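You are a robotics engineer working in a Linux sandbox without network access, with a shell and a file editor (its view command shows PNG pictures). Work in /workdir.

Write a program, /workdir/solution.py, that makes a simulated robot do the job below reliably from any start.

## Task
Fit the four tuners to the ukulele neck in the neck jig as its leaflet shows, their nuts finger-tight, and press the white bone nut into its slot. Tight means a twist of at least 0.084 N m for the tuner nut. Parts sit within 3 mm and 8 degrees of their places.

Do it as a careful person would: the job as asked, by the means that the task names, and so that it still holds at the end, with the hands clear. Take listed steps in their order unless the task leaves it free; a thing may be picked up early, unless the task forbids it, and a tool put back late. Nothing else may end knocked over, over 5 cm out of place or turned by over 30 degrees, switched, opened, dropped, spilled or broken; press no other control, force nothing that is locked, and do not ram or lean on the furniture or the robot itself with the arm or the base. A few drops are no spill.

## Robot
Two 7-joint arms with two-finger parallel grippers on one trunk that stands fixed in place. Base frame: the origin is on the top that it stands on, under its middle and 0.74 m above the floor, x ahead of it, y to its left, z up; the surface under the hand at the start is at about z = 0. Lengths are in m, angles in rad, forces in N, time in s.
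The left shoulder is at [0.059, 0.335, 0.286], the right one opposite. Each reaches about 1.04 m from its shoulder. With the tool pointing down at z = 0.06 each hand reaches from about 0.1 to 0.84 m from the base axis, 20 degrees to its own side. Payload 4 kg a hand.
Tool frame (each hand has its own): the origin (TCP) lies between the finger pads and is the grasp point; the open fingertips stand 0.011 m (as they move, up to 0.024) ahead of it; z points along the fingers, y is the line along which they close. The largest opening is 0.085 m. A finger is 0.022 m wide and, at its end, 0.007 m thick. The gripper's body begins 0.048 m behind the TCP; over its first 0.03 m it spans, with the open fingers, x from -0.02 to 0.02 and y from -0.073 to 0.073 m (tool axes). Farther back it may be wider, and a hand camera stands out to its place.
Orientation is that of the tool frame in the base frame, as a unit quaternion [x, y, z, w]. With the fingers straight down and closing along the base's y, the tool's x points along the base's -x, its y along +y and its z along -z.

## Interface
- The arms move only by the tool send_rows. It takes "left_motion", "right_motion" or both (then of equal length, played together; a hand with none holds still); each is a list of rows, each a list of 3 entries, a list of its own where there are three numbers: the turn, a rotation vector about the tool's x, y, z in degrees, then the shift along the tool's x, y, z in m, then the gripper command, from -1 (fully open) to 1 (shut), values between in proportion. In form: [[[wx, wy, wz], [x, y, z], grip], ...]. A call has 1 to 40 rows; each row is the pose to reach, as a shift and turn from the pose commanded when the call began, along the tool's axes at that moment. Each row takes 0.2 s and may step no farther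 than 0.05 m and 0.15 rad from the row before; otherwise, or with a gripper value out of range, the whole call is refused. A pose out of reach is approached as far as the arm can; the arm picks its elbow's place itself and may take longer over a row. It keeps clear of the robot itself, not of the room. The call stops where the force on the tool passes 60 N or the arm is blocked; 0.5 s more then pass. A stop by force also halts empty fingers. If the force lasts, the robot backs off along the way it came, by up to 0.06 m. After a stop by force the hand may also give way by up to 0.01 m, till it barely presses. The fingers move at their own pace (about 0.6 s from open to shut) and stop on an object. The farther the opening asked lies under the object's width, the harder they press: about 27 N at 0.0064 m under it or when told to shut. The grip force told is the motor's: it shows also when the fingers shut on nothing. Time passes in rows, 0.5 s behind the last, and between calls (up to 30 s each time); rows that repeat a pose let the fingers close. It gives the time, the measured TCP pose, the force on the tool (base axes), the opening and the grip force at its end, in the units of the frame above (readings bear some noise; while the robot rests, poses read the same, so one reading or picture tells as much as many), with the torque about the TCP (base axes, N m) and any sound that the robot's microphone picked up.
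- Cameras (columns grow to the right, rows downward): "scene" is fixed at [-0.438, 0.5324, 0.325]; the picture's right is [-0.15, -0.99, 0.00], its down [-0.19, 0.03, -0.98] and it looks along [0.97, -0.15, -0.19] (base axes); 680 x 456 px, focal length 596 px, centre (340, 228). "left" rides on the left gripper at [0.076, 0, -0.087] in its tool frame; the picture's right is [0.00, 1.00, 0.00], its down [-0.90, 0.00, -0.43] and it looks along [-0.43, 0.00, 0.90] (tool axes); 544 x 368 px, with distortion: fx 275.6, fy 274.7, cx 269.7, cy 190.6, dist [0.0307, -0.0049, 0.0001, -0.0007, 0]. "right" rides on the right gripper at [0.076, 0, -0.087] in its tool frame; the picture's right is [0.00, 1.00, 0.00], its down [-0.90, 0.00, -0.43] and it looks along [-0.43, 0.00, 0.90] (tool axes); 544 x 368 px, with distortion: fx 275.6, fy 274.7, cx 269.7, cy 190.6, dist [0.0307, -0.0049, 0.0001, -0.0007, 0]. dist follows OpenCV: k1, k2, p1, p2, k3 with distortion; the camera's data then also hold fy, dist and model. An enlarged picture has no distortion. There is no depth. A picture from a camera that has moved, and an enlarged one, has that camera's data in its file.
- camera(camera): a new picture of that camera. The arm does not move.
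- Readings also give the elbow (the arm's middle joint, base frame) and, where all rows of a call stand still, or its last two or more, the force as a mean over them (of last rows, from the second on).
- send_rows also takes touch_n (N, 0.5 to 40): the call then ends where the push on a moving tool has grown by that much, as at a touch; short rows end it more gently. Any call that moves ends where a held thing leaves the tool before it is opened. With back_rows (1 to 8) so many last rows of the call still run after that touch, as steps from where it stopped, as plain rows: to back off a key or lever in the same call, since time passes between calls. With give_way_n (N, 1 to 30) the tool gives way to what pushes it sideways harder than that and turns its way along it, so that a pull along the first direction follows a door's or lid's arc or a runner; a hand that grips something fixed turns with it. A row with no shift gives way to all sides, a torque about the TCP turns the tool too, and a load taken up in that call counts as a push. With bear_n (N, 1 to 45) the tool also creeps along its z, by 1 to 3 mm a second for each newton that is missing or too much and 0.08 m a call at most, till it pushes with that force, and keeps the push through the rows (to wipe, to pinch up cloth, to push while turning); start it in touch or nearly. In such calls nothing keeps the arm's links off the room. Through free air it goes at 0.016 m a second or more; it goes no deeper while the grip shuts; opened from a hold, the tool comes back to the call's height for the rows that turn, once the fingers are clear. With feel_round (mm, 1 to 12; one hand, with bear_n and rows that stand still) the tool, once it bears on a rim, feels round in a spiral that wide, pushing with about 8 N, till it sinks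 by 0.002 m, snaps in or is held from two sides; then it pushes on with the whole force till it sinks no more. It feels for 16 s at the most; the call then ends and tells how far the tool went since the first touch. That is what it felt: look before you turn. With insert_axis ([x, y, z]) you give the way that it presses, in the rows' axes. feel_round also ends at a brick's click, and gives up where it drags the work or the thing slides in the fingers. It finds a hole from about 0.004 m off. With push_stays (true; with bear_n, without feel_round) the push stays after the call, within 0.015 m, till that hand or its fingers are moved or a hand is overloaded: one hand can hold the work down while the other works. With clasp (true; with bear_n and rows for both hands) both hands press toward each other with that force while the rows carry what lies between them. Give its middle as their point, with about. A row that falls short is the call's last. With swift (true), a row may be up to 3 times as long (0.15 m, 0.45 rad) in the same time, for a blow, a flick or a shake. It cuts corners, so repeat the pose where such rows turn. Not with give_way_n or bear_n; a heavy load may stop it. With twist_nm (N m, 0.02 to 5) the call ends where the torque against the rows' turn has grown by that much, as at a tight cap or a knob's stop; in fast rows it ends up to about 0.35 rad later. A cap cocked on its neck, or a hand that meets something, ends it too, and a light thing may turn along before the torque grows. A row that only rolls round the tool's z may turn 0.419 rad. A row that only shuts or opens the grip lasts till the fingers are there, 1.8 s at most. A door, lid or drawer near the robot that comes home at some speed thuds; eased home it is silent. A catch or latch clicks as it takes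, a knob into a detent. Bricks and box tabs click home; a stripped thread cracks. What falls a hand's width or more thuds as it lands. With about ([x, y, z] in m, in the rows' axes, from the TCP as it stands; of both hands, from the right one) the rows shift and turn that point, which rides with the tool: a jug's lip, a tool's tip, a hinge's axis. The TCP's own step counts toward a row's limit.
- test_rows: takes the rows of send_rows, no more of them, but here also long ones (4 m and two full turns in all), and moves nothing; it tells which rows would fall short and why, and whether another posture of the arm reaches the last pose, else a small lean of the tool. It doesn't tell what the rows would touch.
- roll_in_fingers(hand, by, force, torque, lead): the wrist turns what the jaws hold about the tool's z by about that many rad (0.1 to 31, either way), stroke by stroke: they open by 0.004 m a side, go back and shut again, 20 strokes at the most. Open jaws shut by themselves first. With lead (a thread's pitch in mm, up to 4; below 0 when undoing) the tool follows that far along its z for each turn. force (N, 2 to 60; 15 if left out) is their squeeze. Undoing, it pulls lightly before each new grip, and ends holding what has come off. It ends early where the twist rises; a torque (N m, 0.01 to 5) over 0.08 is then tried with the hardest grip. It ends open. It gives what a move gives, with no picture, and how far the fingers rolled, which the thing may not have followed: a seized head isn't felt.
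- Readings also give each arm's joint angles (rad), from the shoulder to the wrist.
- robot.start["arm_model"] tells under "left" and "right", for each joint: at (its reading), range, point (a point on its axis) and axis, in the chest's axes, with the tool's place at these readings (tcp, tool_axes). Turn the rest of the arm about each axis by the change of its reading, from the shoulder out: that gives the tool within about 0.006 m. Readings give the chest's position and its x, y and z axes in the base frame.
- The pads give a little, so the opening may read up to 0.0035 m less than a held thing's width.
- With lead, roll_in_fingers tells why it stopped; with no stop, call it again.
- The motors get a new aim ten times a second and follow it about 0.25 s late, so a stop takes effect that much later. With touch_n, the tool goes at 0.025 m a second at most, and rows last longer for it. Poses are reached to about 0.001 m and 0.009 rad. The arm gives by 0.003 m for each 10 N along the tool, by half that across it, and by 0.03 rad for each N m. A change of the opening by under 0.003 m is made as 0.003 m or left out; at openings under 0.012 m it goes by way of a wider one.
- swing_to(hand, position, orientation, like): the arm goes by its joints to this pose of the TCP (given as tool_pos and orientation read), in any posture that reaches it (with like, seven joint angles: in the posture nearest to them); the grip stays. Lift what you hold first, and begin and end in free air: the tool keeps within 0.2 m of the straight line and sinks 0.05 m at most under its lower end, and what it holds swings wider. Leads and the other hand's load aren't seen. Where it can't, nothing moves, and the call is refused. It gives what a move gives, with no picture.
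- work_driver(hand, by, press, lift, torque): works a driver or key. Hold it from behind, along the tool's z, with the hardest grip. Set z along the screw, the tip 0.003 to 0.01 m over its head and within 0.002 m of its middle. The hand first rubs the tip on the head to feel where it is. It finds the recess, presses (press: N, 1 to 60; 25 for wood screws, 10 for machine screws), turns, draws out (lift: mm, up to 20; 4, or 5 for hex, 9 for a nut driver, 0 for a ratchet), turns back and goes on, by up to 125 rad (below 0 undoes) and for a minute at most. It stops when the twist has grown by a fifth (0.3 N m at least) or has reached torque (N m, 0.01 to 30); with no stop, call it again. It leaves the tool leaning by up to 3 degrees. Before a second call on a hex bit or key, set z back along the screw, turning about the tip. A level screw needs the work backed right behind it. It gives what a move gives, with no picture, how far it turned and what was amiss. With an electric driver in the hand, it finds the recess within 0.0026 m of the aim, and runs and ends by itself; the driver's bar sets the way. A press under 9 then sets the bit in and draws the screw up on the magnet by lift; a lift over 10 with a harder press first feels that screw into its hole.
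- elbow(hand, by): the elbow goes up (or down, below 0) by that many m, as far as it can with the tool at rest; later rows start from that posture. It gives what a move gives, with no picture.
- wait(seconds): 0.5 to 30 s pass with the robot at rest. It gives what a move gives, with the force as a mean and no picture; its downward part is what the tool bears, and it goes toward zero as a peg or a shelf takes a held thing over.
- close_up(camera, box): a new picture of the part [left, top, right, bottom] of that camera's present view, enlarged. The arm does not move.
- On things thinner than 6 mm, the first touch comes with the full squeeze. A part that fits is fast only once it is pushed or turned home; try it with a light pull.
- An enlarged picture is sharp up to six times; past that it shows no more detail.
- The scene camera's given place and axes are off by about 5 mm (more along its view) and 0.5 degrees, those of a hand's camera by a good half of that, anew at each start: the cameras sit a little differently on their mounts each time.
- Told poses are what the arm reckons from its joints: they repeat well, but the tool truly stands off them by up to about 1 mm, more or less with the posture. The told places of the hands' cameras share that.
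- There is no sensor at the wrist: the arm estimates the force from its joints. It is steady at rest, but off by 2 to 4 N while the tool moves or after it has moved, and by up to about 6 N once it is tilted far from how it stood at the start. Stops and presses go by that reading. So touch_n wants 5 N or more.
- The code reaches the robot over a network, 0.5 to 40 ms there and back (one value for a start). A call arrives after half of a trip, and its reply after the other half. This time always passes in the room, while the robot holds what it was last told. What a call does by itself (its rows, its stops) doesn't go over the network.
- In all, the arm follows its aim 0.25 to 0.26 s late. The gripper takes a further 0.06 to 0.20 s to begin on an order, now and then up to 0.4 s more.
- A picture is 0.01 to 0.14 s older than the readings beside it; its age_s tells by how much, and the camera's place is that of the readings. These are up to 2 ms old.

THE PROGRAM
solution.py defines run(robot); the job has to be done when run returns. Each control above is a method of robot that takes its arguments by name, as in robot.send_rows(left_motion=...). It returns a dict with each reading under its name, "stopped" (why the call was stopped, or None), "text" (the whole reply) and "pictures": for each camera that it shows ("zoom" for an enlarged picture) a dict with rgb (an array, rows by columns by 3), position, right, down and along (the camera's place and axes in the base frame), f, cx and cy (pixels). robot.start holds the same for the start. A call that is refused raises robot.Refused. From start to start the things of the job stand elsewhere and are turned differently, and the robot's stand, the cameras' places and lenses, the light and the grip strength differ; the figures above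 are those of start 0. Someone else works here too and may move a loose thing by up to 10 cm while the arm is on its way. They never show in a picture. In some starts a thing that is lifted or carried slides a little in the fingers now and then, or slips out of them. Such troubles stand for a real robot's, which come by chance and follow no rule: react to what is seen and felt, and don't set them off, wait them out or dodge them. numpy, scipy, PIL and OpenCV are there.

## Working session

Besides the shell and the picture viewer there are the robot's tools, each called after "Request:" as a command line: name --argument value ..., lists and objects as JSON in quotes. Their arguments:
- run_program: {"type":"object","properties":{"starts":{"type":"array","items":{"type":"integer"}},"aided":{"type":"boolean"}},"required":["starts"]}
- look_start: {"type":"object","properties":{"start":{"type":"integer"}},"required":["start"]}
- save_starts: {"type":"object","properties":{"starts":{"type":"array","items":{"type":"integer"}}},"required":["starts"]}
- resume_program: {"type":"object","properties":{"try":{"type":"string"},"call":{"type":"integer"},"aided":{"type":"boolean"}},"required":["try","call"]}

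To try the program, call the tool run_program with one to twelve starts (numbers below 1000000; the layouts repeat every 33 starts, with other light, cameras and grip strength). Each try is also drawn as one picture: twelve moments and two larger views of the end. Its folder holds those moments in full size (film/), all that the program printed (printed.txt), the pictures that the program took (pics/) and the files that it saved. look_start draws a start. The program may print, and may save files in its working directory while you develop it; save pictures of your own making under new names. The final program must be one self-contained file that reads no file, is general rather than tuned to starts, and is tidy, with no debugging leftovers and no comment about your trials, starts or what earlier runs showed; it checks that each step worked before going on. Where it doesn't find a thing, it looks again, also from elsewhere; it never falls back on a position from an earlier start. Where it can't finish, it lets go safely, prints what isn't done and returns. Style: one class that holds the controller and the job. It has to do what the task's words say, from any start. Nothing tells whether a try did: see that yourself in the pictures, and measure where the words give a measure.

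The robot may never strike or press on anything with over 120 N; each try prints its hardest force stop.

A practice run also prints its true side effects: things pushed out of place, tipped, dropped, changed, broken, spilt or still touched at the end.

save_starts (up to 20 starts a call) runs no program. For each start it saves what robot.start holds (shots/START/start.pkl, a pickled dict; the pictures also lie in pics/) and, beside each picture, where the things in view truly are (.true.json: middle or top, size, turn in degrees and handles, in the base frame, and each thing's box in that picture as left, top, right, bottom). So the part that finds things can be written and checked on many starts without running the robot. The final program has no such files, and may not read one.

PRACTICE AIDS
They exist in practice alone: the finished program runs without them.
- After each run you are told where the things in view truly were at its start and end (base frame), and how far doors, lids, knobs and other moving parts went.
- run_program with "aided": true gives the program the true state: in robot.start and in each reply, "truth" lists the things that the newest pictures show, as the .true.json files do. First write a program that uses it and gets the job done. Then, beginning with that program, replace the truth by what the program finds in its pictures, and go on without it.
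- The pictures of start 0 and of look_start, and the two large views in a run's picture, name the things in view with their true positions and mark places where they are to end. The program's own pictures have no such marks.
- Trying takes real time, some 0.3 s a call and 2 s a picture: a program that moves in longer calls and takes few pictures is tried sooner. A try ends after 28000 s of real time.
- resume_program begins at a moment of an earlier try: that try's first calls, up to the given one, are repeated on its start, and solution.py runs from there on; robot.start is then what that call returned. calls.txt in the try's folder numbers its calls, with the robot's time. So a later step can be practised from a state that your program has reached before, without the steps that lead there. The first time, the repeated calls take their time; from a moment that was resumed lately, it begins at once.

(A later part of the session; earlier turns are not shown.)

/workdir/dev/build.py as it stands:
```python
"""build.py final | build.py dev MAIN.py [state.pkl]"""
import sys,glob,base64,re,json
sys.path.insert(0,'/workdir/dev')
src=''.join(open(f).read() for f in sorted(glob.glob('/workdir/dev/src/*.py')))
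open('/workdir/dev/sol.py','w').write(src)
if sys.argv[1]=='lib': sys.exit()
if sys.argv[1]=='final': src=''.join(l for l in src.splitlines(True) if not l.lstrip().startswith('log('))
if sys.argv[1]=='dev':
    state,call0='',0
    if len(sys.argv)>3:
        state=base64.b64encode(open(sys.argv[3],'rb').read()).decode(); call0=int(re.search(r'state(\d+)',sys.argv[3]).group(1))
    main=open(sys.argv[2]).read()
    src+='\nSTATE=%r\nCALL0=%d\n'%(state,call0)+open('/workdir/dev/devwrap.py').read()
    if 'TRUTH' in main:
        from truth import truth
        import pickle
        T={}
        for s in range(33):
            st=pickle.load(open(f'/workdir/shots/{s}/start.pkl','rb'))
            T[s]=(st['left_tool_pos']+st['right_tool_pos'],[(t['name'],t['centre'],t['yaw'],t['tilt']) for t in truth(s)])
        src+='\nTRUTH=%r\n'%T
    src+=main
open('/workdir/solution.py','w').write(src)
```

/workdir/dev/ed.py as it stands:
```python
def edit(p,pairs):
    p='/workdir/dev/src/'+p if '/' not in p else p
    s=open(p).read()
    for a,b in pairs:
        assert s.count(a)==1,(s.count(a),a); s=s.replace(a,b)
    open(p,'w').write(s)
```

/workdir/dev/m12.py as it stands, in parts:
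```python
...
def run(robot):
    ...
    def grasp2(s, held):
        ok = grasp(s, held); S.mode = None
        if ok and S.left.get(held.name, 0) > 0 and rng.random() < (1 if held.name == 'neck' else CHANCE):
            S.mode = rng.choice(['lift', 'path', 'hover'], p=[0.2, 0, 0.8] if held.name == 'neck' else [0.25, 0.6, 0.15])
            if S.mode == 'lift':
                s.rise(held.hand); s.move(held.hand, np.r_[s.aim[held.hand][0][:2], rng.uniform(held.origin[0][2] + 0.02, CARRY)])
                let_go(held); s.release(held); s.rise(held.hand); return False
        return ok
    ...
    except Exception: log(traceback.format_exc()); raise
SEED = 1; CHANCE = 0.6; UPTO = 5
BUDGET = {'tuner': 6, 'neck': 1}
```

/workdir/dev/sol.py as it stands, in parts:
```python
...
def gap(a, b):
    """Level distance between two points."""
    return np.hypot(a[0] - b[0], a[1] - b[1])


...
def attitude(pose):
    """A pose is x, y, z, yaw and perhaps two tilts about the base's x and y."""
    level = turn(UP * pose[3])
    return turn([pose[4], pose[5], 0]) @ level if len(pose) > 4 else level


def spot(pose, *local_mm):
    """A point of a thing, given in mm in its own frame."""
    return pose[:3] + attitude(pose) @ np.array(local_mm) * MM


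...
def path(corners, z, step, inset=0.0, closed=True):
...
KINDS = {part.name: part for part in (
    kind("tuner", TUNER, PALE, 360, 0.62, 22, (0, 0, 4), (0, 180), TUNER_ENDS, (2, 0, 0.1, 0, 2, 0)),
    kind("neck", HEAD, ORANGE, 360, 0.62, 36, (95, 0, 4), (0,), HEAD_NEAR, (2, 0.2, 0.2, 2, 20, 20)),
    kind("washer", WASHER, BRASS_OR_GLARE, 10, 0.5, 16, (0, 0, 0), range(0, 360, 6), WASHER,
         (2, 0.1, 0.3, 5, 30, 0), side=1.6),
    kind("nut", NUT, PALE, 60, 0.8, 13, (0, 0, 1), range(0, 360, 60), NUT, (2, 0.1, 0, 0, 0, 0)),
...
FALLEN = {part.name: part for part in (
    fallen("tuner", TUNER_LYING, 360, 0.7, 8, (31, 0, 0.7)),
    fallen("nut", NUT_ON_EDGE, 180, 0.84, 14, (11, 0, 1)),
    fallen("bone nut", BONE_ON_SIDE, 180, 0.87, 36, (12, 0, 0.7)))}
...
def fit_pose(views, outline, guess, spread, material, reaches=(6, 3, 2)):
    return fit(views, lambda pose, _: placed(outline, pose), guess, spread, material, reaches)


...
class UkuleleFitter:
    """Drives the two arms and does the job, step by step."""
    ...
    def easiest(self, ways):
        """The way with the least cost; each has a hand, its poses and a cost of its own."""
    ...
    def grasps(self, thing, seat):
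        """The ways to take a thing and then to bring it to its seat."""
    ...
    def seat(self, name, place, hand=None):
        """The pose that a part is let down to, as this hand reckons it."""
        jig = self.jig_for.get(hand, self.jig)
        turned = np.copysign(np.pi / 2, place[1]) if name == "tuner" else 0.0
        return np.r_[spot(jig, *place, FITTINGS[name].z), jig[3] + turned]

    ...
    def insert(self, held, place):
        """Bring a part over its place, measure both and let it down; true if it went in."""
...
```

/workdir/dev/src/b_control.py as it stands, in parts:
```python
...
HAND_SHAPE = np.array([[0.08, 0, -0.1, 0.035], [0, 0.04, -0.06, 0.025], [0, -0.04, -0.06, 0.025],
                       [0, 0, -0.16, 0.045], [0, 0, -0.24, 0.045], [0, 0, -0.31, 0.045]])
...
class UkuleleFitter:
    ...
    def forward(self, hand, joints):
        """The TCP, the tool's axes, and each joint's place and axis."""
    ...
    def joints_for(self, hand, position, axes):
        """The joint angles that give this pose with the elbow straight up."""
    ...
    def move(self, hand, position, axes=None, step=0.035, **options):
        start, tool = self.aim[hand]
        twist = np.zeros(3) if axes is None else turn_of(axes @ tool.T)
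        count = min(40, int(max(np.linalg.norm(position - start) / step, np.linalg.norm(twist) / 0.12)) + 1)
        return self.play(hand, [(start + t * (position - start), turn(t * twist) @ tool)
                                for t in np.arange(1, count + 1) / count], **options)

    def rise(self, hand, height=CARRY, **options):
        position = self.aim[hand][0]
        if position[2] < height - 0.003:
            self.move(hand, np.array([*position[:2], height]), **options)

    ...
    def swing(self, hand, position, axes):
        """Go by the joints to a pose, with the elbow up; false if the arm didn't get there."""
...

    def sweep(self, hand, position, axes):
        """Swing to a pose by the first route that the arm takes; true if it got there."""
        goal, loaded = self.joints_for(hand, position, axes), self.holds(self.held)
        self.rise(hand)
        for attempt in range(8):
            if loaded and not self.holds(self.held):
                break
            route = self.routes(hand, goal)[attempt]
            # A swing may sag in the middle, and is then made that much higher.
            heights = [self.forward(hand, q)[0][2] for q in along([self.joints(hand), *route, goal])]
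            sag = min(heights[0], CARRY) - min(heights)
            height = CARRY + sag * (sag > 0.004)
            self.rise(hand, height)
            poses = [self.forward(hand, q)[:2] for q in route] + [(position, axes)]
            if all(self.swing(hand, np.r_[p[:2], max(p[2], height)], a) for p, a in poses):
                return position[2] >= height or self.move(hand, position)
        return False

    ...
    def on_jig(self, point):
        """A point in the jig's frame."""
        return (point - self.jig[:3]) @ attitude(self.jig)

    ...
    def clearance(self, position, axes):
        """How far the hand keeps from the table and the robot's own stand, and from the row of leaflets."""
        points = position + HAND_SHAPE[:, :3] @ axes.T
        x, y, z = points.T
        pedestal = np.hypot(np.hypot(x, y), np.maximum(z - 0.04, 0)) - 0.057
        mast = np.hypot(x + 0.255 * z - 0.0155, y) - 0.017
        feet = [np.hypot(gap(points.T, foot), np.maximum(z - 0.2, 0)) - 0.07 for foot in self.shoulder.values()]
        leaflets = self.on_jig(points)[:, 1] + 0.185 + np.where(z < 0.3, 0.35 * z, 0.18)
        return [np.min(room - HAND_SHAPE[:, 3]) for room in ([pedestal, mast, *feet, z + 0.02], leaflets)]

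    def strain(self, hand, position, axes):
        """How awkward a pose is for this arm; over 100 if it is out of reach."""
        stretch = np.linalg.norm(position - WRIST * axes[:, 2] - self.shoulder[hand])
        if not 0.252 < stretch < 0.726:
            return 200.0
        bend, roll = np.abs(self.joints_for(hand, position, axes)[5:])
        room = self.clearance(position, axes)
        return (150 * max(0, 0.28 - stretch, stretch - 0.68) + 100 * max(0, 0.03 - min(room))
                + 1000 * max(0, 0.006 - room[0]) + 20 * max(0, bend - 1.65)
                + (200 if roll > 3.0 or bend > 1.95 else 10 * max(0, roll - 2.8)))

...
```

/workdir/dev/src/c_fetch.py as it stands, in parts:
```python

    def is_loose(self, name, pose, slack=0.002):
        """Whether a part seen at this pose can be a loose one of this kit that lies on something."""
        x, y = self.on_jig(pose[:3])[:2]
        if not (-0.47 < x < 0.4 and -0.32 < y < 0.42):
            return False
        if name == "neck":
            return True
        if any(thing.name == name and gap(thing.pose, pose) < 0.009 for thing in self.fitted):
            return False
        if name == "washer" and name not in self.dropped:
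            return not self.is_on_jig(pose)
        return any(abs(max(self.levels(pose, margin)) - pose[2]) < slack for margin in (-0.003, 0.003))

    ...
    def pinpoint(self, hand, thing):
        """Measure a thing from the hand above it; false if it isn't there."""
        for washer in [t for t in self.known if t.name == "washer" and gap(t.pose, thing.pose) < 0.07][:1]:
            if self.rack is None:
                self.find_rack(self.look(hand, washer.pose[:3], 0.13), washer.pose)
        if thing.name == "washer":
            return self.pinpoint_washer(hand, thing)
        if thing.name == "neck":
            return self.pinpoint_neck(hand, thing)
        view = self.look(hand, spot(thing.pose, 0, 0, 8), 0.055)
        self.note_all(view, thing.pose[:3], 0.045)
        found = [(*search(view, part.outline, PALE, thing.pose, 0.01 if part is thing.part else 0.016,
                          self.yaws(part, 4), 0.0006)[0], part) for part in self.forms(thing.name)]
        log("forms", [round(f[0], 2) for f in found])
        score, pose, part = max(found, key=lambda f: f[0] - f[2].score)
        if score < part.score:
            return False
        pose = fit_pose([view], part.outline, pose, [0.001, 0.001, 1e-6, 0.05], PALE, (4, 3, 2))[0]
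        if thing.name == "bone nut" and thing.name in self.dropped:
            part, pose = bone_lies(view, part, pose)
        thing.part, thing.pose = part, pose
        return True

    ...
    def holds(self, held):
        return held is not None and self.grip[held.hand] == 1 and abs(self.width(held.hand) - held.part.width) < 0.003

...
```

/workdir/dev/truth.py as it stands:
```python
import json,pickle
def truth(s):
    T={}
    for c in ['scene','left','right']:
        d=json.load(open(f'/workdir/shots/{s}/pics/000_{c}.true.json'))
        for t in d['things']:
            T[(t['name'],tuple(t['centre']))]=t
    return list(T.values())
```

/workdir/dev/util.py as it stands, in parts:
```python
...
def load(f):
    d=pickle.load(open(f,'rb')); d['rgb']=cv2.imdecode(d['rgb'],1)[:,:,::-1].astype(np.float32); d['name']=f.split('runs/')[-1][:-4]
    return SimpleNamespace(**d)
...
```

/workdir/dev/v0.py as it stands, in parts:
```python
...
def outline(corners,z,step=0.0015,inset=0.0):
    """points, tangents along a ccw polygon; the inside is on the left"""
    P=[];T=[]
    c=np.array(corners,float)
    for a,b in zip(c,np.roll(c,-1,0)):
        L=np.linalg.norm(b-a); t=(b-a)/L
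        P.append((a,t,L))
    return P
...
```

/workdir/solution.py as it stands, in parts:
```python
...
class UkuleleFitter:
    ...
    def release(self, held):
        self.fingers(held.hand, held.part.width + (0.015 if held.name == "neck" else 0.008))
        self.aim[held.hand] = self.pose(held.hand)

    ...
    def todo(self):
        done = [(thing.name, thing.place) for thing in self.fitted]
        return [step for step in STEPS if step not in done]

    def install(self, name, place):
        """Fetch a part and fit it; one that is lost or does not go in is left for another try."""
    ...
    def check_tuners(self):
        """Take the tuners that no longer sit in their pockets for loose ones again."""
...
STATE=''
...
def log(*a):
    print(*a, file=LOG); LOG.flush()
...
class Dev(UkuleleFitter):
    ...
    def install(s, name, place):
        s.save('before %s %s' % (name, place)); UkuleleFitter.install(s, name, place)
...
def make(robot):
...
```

View /workdir/dev/m.png

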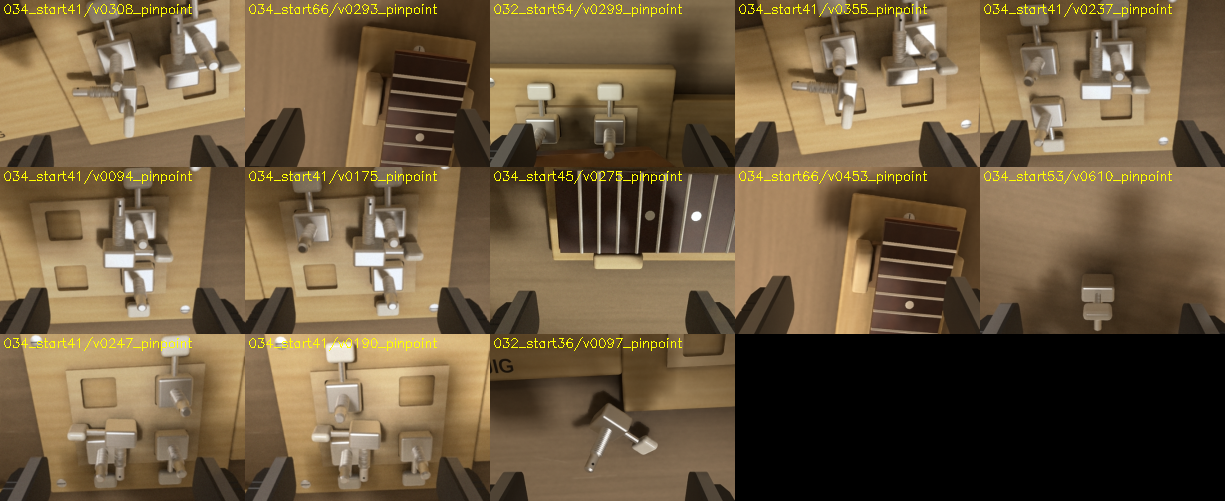

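```bash
cd /workdir; cat > /tmp/e.py <<'EOF'
import sys; sys.path.insert(0,'/workdir/dev')
from ed import edit
edit('b_control.py',[
('''        """How far the hand keeps from the table and the robot's own stand, and from the row of leaflets."""
''','''        """How far the hand keeps from the table and its own stand, from the row of leaflets, and from each of them."""
'''),
('''        leaflets = self.on_jig(points)[:, 1] + 0.185 + np.where(z < 0.3, 0.35 * z, 0.18)
        return [np.min(room - HAND_SHAPE[:, 3]) for room in ([pedestal, mast, *feet, z + 0.02], leaflets)]
''','''        lengthwise, across = self.on_jig(points).T[:2]
        row = across + 0.185 + np.where(z < 0.3, 0.35 * z, 0.18)
        leaflets = np.maximum(row, 0.06 - np.abs(lengthwise + 0.315))
        return [np.min(room - HAND_SHAPE[:, 3]) for room in ([pedestal, mast, *feet, z + 0.02], row, leaflets)]
'''),
('''        room = self.clearance(position, axes)
        return (150 * max(0, 0.28 - stretch, stretch - 0.68) + 100 * max(0, 0.03 - min(room))
                + 1000 * max(0, 0.006 - room[0]) + 20 * max(0, bend - 1.65)
''','''        stand, _, leaflets = self.clearance(position, axes)
        return (150 * max(0, 0.28 - stretch, stretch - 0.68) + 100 * max(0, 0.03 - min(stand, leaflets))
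                + 1000 * max(0, 0.006 - stand) + 20 * max(0, bend - 1.65)
'''),
('''    def sweep(self, hand, position, axes):
        """Swing to a pose by the first route that the arm takes; true if it got there."""
        goal, loaded = self.joints_for(hand, position, axes), self.holds(self.held)
        self.rise(hand)
''','''    def before_leaflets(self, position, axes):
        """A place among the leaflets is reached and left only straight across their row, by way of this one."""
        room = self.clearance(position, axes)[1]
        return position + (room < 0) * (0.025 - room) * attitude(self.jig)[:, 1]

    def sweep(self, hand, position, axes):
        """Swing to a pose by the first route that the arm takes; true if it got there."""
        loaded, end = self.holds(self.held), self.before_leaflets(position, axes)
        goal = self.joints_for(hand, end, axes)
        self.rise(hand)
        start = self.before_leaflets(*self.aim[hand])
        if gap(start, self.aim[hand][0]):
            self.move(hand, start, step=0.02)
'''),
('''            poses = [self.forward(hand, q)[:2] for q in route] + [(position, axes)]
            if all(self.swing(hand, np.r_[p[:2], max(p[2], height)], a) for p, a in poses):
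                return position[2] >= height or self.move(hand, position)
''','''            poses = [self.forward(hand, q)[:2] for q in route] + [(end, axes)]
            if all(self.swing(hand, np.r_[p[:2], max(p[2], height)], a) for p, a in poses):
                return position[2] >= height and not gap(end, position) or self.move(hand, position, step=0.02)
''')])
edit('c_fetch.py',[
('''    def is_loose(self, name, pose, slack=0.002):
''','''    def is_fitted(self, name, pose):
        return any(thing.name == name and gap(thing.pose, pose) < 0.009 for thing in self.fitted)

    def is_loose(self, name, pose, slack=0.002):
'''),
('''        if any(thing.name == name and gap(thing.pose, pose) < 0.009 for thing in self.fitted):
            return False
        if name == "washer" and''','''        if self.is_fitted(name, pose):
            return False
        if name == "washer" and'''),
('''        if score < part.score:
            return False
        pose = fit_pose([view], part.outline''','''        # A tuner may also lie with its button up, which hides some of its outline.
        if score < part.score - 0.06 * (part is FALLEN["tuner"]) or self.is_fitted(thing.name, pose):
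            return False
        pose = fit_pose([view], part.outline''')])
EOF
python3 /tmp/e.py; grep -n "clearance" dev/src/*.py | cut -c1-150; awk 'length>120' dev/src/*.py | cut -c1-80
```

```text
dev/src/b_control.py:183:        if self.clearance(position, axes)[0] > 0.04:
dev/src/b_control.py:186:        place = max(places, key=lambda p: 300 * self.clearance(p, axes)[0] - self.strain(hand, p, axes))
dev/src/b_control.py:202:            return np.min([self.clearance(*self.forward(hand, q)[:2]) for q in postures], 0)
dev/src/b_control.py:214:        room = self.clearance(position, axes)[1]
dev/src/b_control.py:274:    def clearance(self, position, axes):
dev/src/b_control.py:292:        stand, _, leaflets = self.clearance(position, axes)
        log("EV rake", way.thing.name, self.on_jig(start) * 1000, way.drag @ att
```

```bash
cd /workdir; cat dev/full.py dev/quick.py | head -30; ls runs/034_start36/state*; grep -n "^== state" runs/034_start53/log.txt | head -8; cat > dev/m13.py <<'EOF'
# continue from a state up to a number of fitted parts
def run(robot):
    d = make(robot)
    Dev.screw_down = lambda s, held, place: (s.release(held), True)[1]
    def finish(s):
        for _ in range(6):
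            if s.shaken: s.check_tuners()
            if len(s.fitted) < UPTO: s.install(*s.todo()[0])
    Dev.finish = finish
    if STATE: d.work = d.finish
    try: d.run()
    except Exception: log(traceback.format_exc()); raise
UPTO = 4
EOF
python3 dev/build.py dev dev/m13.py runs/034_start36/state0095.pkl; head -c 300 solution.py | head -3
```

```text
def run(robot):
    d = make(robot)
    if STATE:
        d.work = d.finish
    try: d.run()
    except Exception: log(traceback.format_exc()); raise
def run(robot):
    d = make(robot)
    def screw_down(held, place):
        if tilt_of(d.aim[held.hand][1]) > 0.03: return UkuleleFitter.screw_down(d, held, place)
        d.release(held); return True
    Dev.screw_down = lambda s, held, place: screw_down(held, place)
    def travel(s, hand, position, axes):
        if s.now['time'] > LIMIT and not getattr(s, 'late', 0):
            s.late = 1; raise RuntimeError('dev time limit')
        return UkuleleFitter.travel(s, hand, position, axes)
    Dev.travel = travel
    if STATE:
        d.work = d.finish
    try: d.run()
    except Exception: log(traceback.format_exc()); raise
LIMIT = 900
runs/034_start36/state0030.pkl
runs/034_start36/state0047.pkl
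runs/034_start36/state0062.pkl
runs/034_start36/state0080.pkl
runs/034_start36/state0095.pkl
runs/034_start36/state0125.pkl
runs/034_start36/state0208.pkl
runs/034_start36/state0250.pkl
runs/034_start36/state0313.pkl
35:== state 30 before tuner (-24, -20)
58:== state 44 before tuner (-24, -20)
81:== state 58 before tuner (-24, -20)
123:== state 82 before tuner (-24, 20)
156:== state 100 before tuner (24, -20)
269:== state 174 before tuner (24, -20)
354:== state 225 before tuner (24, 20)
433:== state 269 before neck (0, 0)
"""Fit four tuners, their washers and nuts, and the bone nut to a ukulele neck.

Parts are found by matching their outlines in the pictures of the hand cameras.
```

Request:
resume_program --try "034_start36" --call 95

```text
start 36: the program ran to its end; ended at 255 s after 33 calls; force stops 0; side effects: none; picture: runs/035_start36/film.png
truly, at the start (base frame, m): ukulele neck middle [0.734, 0.398, 0.011], turned -134.0 degrees; ukulele tuner middle [0.59, 0.139, 0.021], turned -126.0 degrees; brass tuner washer middle [0.538, 0.256, 0.015], turned -136.0 degrees; ukulele tuner middle [0.341, 0.151, 0.021], turned -122.0 degrees; brass tuner washer middle [0.513, 0.225, 0.015], turned -138.0 degrees; ukulele tuner middle [0.469, 0.279, 0.021], turned -90.0 degrees; brass tuner washer middle [0.481, 0.198, 0.015], turned -135.0 degrees; ukulele tuner middle [0.583, 0.224, 0.021], turned 165.0 degrees; brass tuner washer middle [0.448, 0.175, 0.015], turned -132.0 degrees; tuner nut middle [0.427, 0.558, 0.003], turned 13.0 degrees; tuner nut middle [0.438, 0.475, 0.003], turned -98.0 degrees; tuner nut middle [0.297, 0.343, 0.003], turned 72.0 degrees; tuner nut middle [0.395, 0.085, 0.003], turned -61.0 degrees; white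 bone nut middle [0.479, 0.118, 0.005], turned 13.0 degrees; maple spacer middle [0.291, 0.062, 0.016], turned -135.0 degrees; cream slug coil middle [0.307, -0.011, 0.006], turned -135.0 degrees
truly, at the end (base frame, m): ukulele neck middle [0.734, 0.398, 0.011], turned -134.0 degrees; ukulele tuner middle [0.567, 0.442, 0.033], turned 45.0 degrees; brass tuner washer middle [0.538, 0.256, 0.015], turned -136.0 degrees; ukulele tuner middle [0.533, 0.408, 0.033], turned 45.0 degrees; brass tuner washer middle [0.513, 0.225, 0.015], turned -138.0 degrees; ukulele tuner middle [0.612, 0.398, 0.033], turned -135.0 degrees; brass tuner washer middle [0.481, 0.198, 0.015], turned -135.0 degrees; ukulele tuner middle [0.579, 0.363, 0.033], turned -135.0 degrees; brass tuner washer middle [0.448, 0.175, 0.015], turned -132.0 degrees; tuner nut middle [0.427, 0.558, 0.003], turned 13.0 degrees; tuner nut middle [0.438, 0.475, 0.003], turned -98.0 degrees; tuner nut middle [0.297, 0.343, 0.003], turned 72.0 degrees; tuner nut middle [0.395, 0.085, 0.003], turned -61.0 degrees; white bone nut middle [0.479, 0.118, 0.005], turned 13.0 degrees; pickup leaflet middle [0.374, -0.233, 0.133], turned -135.0 degrees
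Not done: neck, washer, washer, washer, washer, nut, nut, nut, nut, bone nut.
```

```bash
cd /workdir; grep -E "^#|grasp" runs/035_start36/log.txt | sed -n 8,24p | cut -c1-110; cat > /tmp/t6.py <<'EOF'
import sys; sys.path.insert(0,'/workdir/dev')
from util import *
rng=np.random.default_rng(0)
def leaf_dist(P,x0):
    # P in jig frame; wedge: board from (y=-0.205,z=0) to (-0.34,0.265), prop back to -0.40
    poly=np.array([(-0.205,0),(-0.345,0.265),(-0.40,0)],np.float32)*1000
    d=np.array([-cv2.pointPolygonTest(poly,(float(p[1]*1000),float(p[2]*1000)),True)/1000 for p in P])
    dx=np.abs(P[:,0]-x0)-0.21
    return np.where((d>0)&(dx>0),np.hypot(d,dx),np.maximum(d,dx))
for f,x0 in (('runs/034_start36/state0095.pkl',0.02),('runs/033_start71/state0*',0.02),('runs/033_start67/state0*',0.009),('runs/033_start64/state0*',-0.03)):
    f=sorted(glob.glob('/workdir/'+f))[0]
    u=UkuleleFitter.__new__(UkuleleFitter); u.__dict__.update(pickle.load(open(f,'rb'))); u.known=[]; u.fitted=[]
    res=[]
    for k in range(40):
        name='tuner' if k%2 else 'nut'
        x=rng.uniform(-0.355,x0-0.21-0.03); y=rng.uniform(-0.33,-0.2)
        t=SimpleNamespace(name=name,part=KINDS[name],pose=np.r_[spot(u.jig,x*1000,y*1000,0)*[1,1,0],rng.uniform(0,6.28)],score=1,misses=[])
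        w=u.easiest(list(u.grasps(t,u.seat(name,(24,20)))))
        if w is None: res.append((9,x,y,name)); continue
        m=1
        for p,a in (w.poses[0],w.held.origin):
            B=np.vstack([HAND_SHAPE,[[0,0.06,-0.05,0.015],[0,-0.06,-0.05,0.015]]])
            P=u.on_jig(p+B[:,:3]@a.T); m=min(m,*(leaf_dist(P,x0)-B[:,3]),*(leaf_dist(P,-0.59)-B[:,3]))
        res.append((m,x,y,name))
    res.sort(); print(f[-24:],'none',sum(r[0]==9 for r in res),' '.join('%s%.0f@(%.0f,%.0f)'%(r[3][0],r[0]*1000,r[1]*1000,r[2]*1000) for r in res[:7]))
EOF
python3 /tmp/t6.py
```

```text
#103 t202.7 swing l n0  p[0.5103, 0.1749, 0.0918] F[1.2, -0.3, 0.2] T w0.0699 f0 q[0.32, 0.64, -0.01, 1.71, 0.
#104 t205.0 send_ l n8  p[0.6128, 0.0727, 0.0922] F[-0.1, 2.6, -0.5] T w0.0699 f0 q[0.44, 0.9, -0.0, 1.15, 0.0
#105 picture v0105_pinpoint
grasp left tuner [0.613  0.0721 0.028 ] z axis [ 0.  0. -1.] offset [ 0.      0.     27.9809]
#106 t207.1 send_ l n1  p[0.6131, 0.0717, 0.0865] F[0.9, 1.3, -2.1] T w0.0309 f0 q[0.43, 0.91, -0.01, 1.14, 0.
#107 t210.6 send_ l n15 {'touch_n': 7.0} p[0.6129, 0.072, 0.0284] F[-0.2, 0.3, 0.6] T[-0.24, -0.11, 0.15] w0.0
#108 t211.5 send_ l n1  p[0.6129, 0.072, 0.0284] F[-0.2, 0.4, 0.8] T w0.0219 f34 q[0.43, 0.99, -0.01, 1.18, 0.
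#109 t213.0 send_ l n5  p[0.6129, 0.0721, 0.092] F[1.1, 1.0, -3.2] T w0.0219 f34 q[0.43, 0.91, -0.01, 1.14, 0.
grasped True
#110 t215.1 send_ l n8  p[0.51, 0.1748, 0.0924] F[1.0, -1.4, -2.0] T w0.0219 f33 q[0.31, 0.64, -0.03, 1.7, 0.0
#111 t222.4 swing l n0  p[0.5755, 0.4345, 0.092] F[0.0, 0.6, -1.3] T w0.0219 f34 q[-0.2, 0.73, 0.0, 1.52, -0.0
#112 t223.3 send_ l n2  p[0.5753, 0.4346, 0.0563] F[0.1, 0.7, -1.4] T w0.0219 f34 q[-0.2, 0.79, 0.01, 1.54, -0
#113 picture v0113_insert
#114 t224.1 send_ l n1  p[0.5751, 0.4355, 0.0479] F[1.6, -1.6, -2.1] T w0.0219 f34 q[-0.2, 0.8, 0.01, 1.55, -0
#115 t225.9 send_ l n6 {'touch_n': 7.0} p[0.5752, 0.4356, 0.044] F[0.8, 0.4, -2.1] T[-0.18, 0.13, 0.03] w0.021
#116 t232.6 send_ l n4 {'bear_n': 8, 'feel_round': 3} p[0.5739, 0.4353, 0.0442] F[0.4, 0.5, -0.1] T[-0.09, 0.0
#117 t233.3 send_ l n1  p[0.5739, 0.4352, 0.0483] F[0.0, -0.7, -0.5] T w0.0219 f34 q[-0.18, 0.79, 0.03, 1.58, 
34_start36/state0095.pkl none 0 t-33@(-341,-248) t-24@(-351,-237) t-12@(-229,-315) n-9@(-300,-304) n-9@(-315,-275) t-9@(-353,-224) t-8@(-277,-291)
33_start71/state0034.pkl none 0 t-28@(-347,-280) t-19@(-246,-266) t-18@(-293,-264) t-14@(-279,-296) n-13@(-354,-283) n-13@(-331,-280) n-13@(-284,-318)
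33_start67/state0032.pkl none 0 t-36@(-341,-277) t-35@(-346,-298) t-31@(-352,-309) t-24@(-346,-268) t-19@(-286,-328) n-18@(-284,-318) n-17@(-338,-289)
33_start64/state0034.pkl none 0 t-34@(-341,-255) t-33@(-321,-292) t-28@(-333,-321) t-20@(-346,-271) t-18@(-280,-214) n-18@(-340,-254) t-17@(-315,-296)
```

```bash
cd /workdir; awk '/^#112 /{p=1} /^#126 /{p=0} p' runs/035_start36/log.txt | cut -c1-150 | sed 's/q\[.*//' ; python3 dev/util.py 3 0.7 runs/035_start36/v0113_* runs/035_start36/v01[12]?_insert.pkl
```

```text
#112 t223.3 send_ l n2  p[0.5753, 0.4346, 0.0563] F[0.1, 0.7, -1.4] T w0.0219 f34 
#113 picture v0113_insert
held tuner 0.78 [-0.8176 -0.     -0.0003 -0.      0.9636 -0.    ]
mark 0.48 [ 0.104   0.2352  0.0188 -0.2842]
#114 t224.1 send_ l n1  p[0.5751, 0.4355, 0.0479] F[1.6, -1.6, -2.1] T w0.0219 f34 
#115 t225.9 send_ l n6 {'touch_n': 7.0} p[0.5752, 0.4356, 0.044] F[0.8, 0.4, -2.1] T[-0.18, 0.13, 0.03] w0.0219 f33 
short tuner [0.1203 0.1647 3.4878]
#116 t232.6 send_ l n4 {'bear_n': 8, 'feel_round': 3} p[0.5739, 0.4353, 0.0442] F[0.4, 0.5, -0.1] T[-0.09, 0.0, -0.04] w0.0219 f34 
felt [-1.1797 -0.1353  3.6878]
#117 t233.3 send_ l n1  p[0.5739, 0.4352, 0.0483] F[0.0, -0.7, -0.5] T w0.0219 f34 
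#118 t234.0 send_ l n1  p[0.5735, 0.435, 0.0559] F[0.9, -0.5, -2.4] T w0.0219 f34 
#119 t234.7 send_ l n1  p[0.5751, 0.4351, 0.0557] F[2.2, -0.2, -1.9] T w0.0219 f34 
#120 picture v0120_insert
held tuner 0.89 [-0.1286 -0.      0.0019 -0.      1.0039 -0.    ]
mark 0.46 [0.0228 0.0728 0.0212 0.2313]
#121 t235.5 send_ l n1  p[0.5743, 0.4349, 0.0476] F[0.5, 0.8, -0.5] T w0.0219 f34 
#122 t237.3 send_ l n6 {'touch_n': 7.0} p[0.5748, 0.4351, 0.0438] F[1.5, 0.7, -0.2] T[-0.26, 0.25, -0.05] w0.0219 f34 
short tuner [-0.0737 -0.2821  3.2845]
#123 t247.6 send_ l n4 {'bear_n': 8, 'feel_round': 3} p[0.5759, 0.4335, 0.0405] F[0.3, -2.0, 1.6] T[0.19, 0.05, 0.13] w0.0219 f34 
felt [ 1.0263 -1.8821 -0.0155]
#124 t249.0 send_ l n1  p[0.5759, 0.4334, 0.0403] F[0.6, -2.4, 0.3] T w0.0300 f0 
#125 t249.9 send_ l n2  p[0.5756, 0.4338, 0.0927] F[1.4, -0.9, -0.7] T w0.0300 f0 
```

View /workdir/dev/m.png

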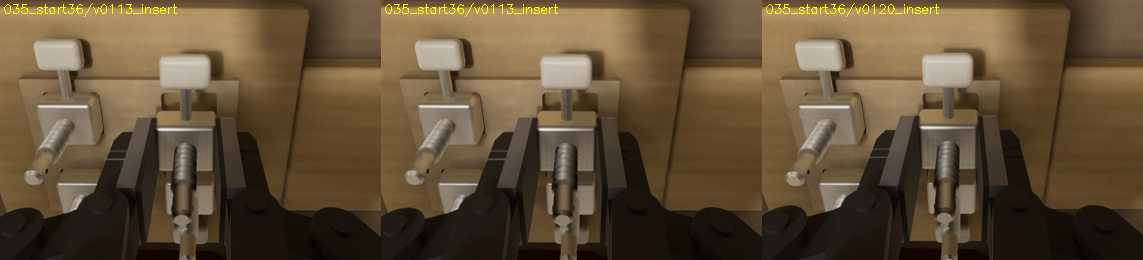

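```bash
cd /workdir; python3 - <<'EOF'
import glob,re,collections
import numpy as np
C=collections.Counter(); 
for f in sorted(glob.glob('runs/03[0-4]*/log.txt')):
    if '034_start53' in f: continue
    L=open(f).read().split('\n')
    for i,l in enumerate(L):
        m=re.match(r'short ([a-z ]+) \[(.*)\]',l)
        if m:
            C[m.group(1)]+=1
            fl=[x for x in L[i+1:i+3] if x.startswith('felt')]
            if fl:
                C[m.group(1)+' felt']+=1
                h=[x for x in L[i-6:i] if x.startswith('held')]
                if f[5:8] in('030','031','033','034') : print(f[5:16],m.group(1),re.sub(r'\s+',' ',fl[0]),re.sub(r'\s+',' ',h[0])[:26] if h else '')
print(C)
EOF
```

```text
030_start36 tuner felt [-0.0238 -1.18 -0.1114] held tuner 0.71 [-0.459 -0
030_start36 tuner felt [-0.6625 -0.7708 0.7926] held tuner 0.9 [ 0.1897 -0
030_start63 tuner felt [ 0.5846 -0.9095 0.4358] held tuner 0.9 [-1.8223 0.
030_start63 tuner felt [ 1.6474 0.5156 -0.2415] held tuner 0.81 [-0.2646 -
031_start36 tuner felt [-0.5858 -0.9036 0.1139] held tuner 0.81 [-0.0677 -
031_start59 tuner felt [ 1.3171 -1.0531 0.2692] held tuner 0.96 [-0.7928 -
031_start63 tuner felt [0.6029 0.5492 0.4731] held tuner 0.9 [-1.4458 0.
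031_start63 tuner felt [ 0.7133 -0.57 -0.1789] held tuner 0.88 [-0.5873 -
033_start5/ tuner felt [ 0.8261 -0.9804 0.3244] held tuner 0.72 [-1.2881 -
033_start5/ tuner felt [ 0.3368 -0.806 0.1941] held tuner 0.82 [-0.0472 -
033_start5/ tuner felt [4.1935 0.3312 7.9021] held tuner 0.37 [ 4.4336 0
033_start50 tuner felt [ 0.4687 -1.0103 0.1868] held tuner 0.52 [-1.4426 0
033_start50 tuner felt [ 1.3837 -0.3104 0.0459] held tuner 0.68 [-0.5822 -
033_start50 tuner felt [0.2589 0.7233 0.1886] held tuner 0.76 [-0.1395 0
033_start52 tuner felt [1.4444 0.1408 0.0623] held tuner 0.79 [ 0.1908 -
033_start52 tuner felt [1.3572 0.5741 0.6471] held tuner 0.79 [-0.8074 0
033_start62 tuner felt [0.787 0.7301 0.2978] held tuner 0.98 [ 0.2011 -
033_start64 tuner felt [ 1.2212 0.2605 -0.0175] held tuner 0.98 [-1.0625 0
033_start64 tuner felt [ 0.5275 -0.3538 0.0063] held tuner 0.88 [-1.3379 0
033_start64 tuner felt [1.5118 0.3853 0.3498] held tuner 0.97 [-1.0268 0
033_start64 bone nut felt [-0.6244 -1.3102 0.6042] held bone nut 0.53 [-0.143
033_start66 tuner felt [ 0.3037 0.2341 -0.1014] held tuner 0.97 [ 0.675 0.
033_start66 tuner felt [-7.5557 0.2351 4.2391] held tuner 0.92 [ 0.82 -0.
033_start66 tuner felt [ 1.0797 -0.554 1.1788] held tuner 0.92 [-0.034 -0
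033_start66 washer felt [13.0232 6.3571 20.0094] held washer 0.75 [ 0.0005 
033_start66 washer felt [11.7248 3.5873 17.8731] held washer 0.7 [ -0.203 -
033_start66 washer felt [18.987 6.2772 3.2218] held washer 0.63 [ 1.369 -
033_start66 washer felt [33.609 9.1315 3.6599] held washer 0.66 [ -0.0968
033_start66 washer felt [17.2399 4.6159 3.5537] held washer 0.72 [ 0.0268 
033_start66 washer felt [15.6047 5.1841 3.9213] held washer 0.66 [-0.1472 
033_start66 washer felt [10.9509 2.1732 3.6395] held washer 0.71 [ 1.2792 
033_start66 washer felt [13.9314 2.8682 3.6482] held washer 0.74 [ -0.1673
033_start66 washer felt [8.3557 1.8759 3.715 ] held washer 0.59 [ 0.7763 
033_start66 washer felt [9.2266 1.4473 3.7429] held washer 0.61 [ -0.0845
033_start66 washer felt [3.4739 4.8457 0.0384] held washer 0.71 [ 0.209 -
033_start67 tuner felt [-0.1748 -0.5132 -0.2286] held tuner 0.94 [ 0.3698 0
033_start67 tuner felt [ 0.1805 -0.4196 0.3411] held tuner 0.87 [-1.1467 0
033_start67 tuner felt [1.7891 0.9534 0.3293] held tuner 0.88 [-0.3449 0
033_start68 tuner felt [1.533 0.8057 2.4714] held tuner 0.84 [ 0.851 0.
033_start68 tuner felt [ 1.5675 -0.628 2.2233] held tuner 0.87 [ 0.0005 -
033_start69 tuner felt [-0.483 -0.9179 0.4476] held tuner 0.97 [-0.1059 -
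033_start69 tuner felt [ 0.2705 -1.1954 1.0654] held tuner 0.79 [ 0.9984 -
033_start69 tuner felt [0.6279 0.6339 0.4368] held tuner 0.61 [ 0.6717 0
033_start70 tuner felt [ 0.7296 -0.8088 0.008 ] held tuner 0.86 [-1.3454 0
033_start70 tuner felt [0.8269 0.5907 0.2529] held tuner 0.69 [ 0.57 0. 
033_start71 tuner felt [-0.1992 -0.4292 0.5457] held tuner 0.83 [ 0.5939 -
033_start71 tuner felt [1.83 0.4133 1.2837] held tuner 0.78 [ 1.3998 0
034_start41 tuner felt [0.816 0.0188 0.6027] held tuner 0.64 [ 0.3423 0
034_start44 tuner felt [-0.4749 -0.334 1.3998] held tuner 0.87 [ 1.4437 -
034_start44 tuner felt [ 0.4399 1.1269 -0.0977] held tuner 0.81 [-0.0586 0
034_start44 tuner felt [ 0.5747 -0.5717 0.1358] held tuner 0.75 [-0.6269 -
034_start45 tuner felt [0.7403 0.0718 0.401 ] held tuner 0.81 [-1.2486 -
034_start45 tuner felt [ 1.0416 0.4222 -0.1648] held tuner 0.9 [-1.1484 -0
034_start45 tuner felt [ 0.2332 -0.3278 0.0519] held tuner 0.94 [-0.3941 0
034_start51 tuner felt [0.7855 0.6497 1.5169] held tuner 0.92 [ 0.8713 0
034_start51 tuner felt [1.0765 0.5727 0.4941] held tuner 0.78 [-0.5614 -
034_start54 tuner felt [ 2.0798 0.0841 -0.1757] held tuner 0.9 [-0.6817 0.
034_start59 tuner felt [ 0.5615 -0.6927 0.2349] held tuner 0.9 [ 0.6732 0.
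034_start59 tuner felt [ 0.1335 -0.2389 -0.132 ] held tuner 0.94 [ 0.0105 -
034_start60 tuner felt [ 0.586 -0.7905 0.215 ] held tuner 0.67 [-0.9493 0
034_start63 tuner felt [ 0.7715 -0.8549 0.4762] held tuner 0.79 [-0.1247 0
034_start63 tuner felt [ 1.5072 -0.6696 0.141 ] held tuner 0.93 [-1.4256 -
034_start63 tuner felt [0.6444 0.5881 0.2631] held tuner 0.76 [ 0.1349 0
034_start66 tuner felt [-0.2385 -1.4016 0.3683] held tuner 0.91 [-1.7856 -
034_start66 tuner felt [-1.0759 -0.9317 0.9786] held tuner 0.97 [ 0.8253 0
Counter({'tuner': 148, 'washer': 78, 'tuner felt': 75, 'nut': 60, 'neck': 20, 'washer felt': 11, 'bone nut': 10, 'bone nut felt': 1})
```

```bash
cd /workdir; python3 - <<'EOF'
s=open('dev/m12.py').read()
s=s.replace("p=[0.2, 0, 0.8]","p=[0, 0, 1]").replace("SEED = 1; CHANCE = 0.6; UPTO = 5\nBUDGET = {'tuner': 6, 'neck': 1}","SEED = 2; CHANCE = 0.6; UPTO = 14; LIMIT = 1500\nBUDGET = {'neck': 1, 'washer': 3, 'nut': 2, 'bone nut': 2}")
s=s.replace("    Dev.finish = finish\n","""    Dev.finish = finish
    def travel(s, hand, position, axes):
        if s.now['time'] > LIMIT and not getattr(s, 'late', 0):
            s.late = 1; raise RuntimeError('dev time limit')
        return UkuleleFitter.travel(s, hand, position, axes)
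    Dev.travel = travel
""")
open('dev/m12.py','w').write(s)
EOF
python3 dev/build.py dev dev/m12.py; python3 -m py_compile solution.py; cp -r dev/src /tmp/src_036
```

```text
(no output)
```

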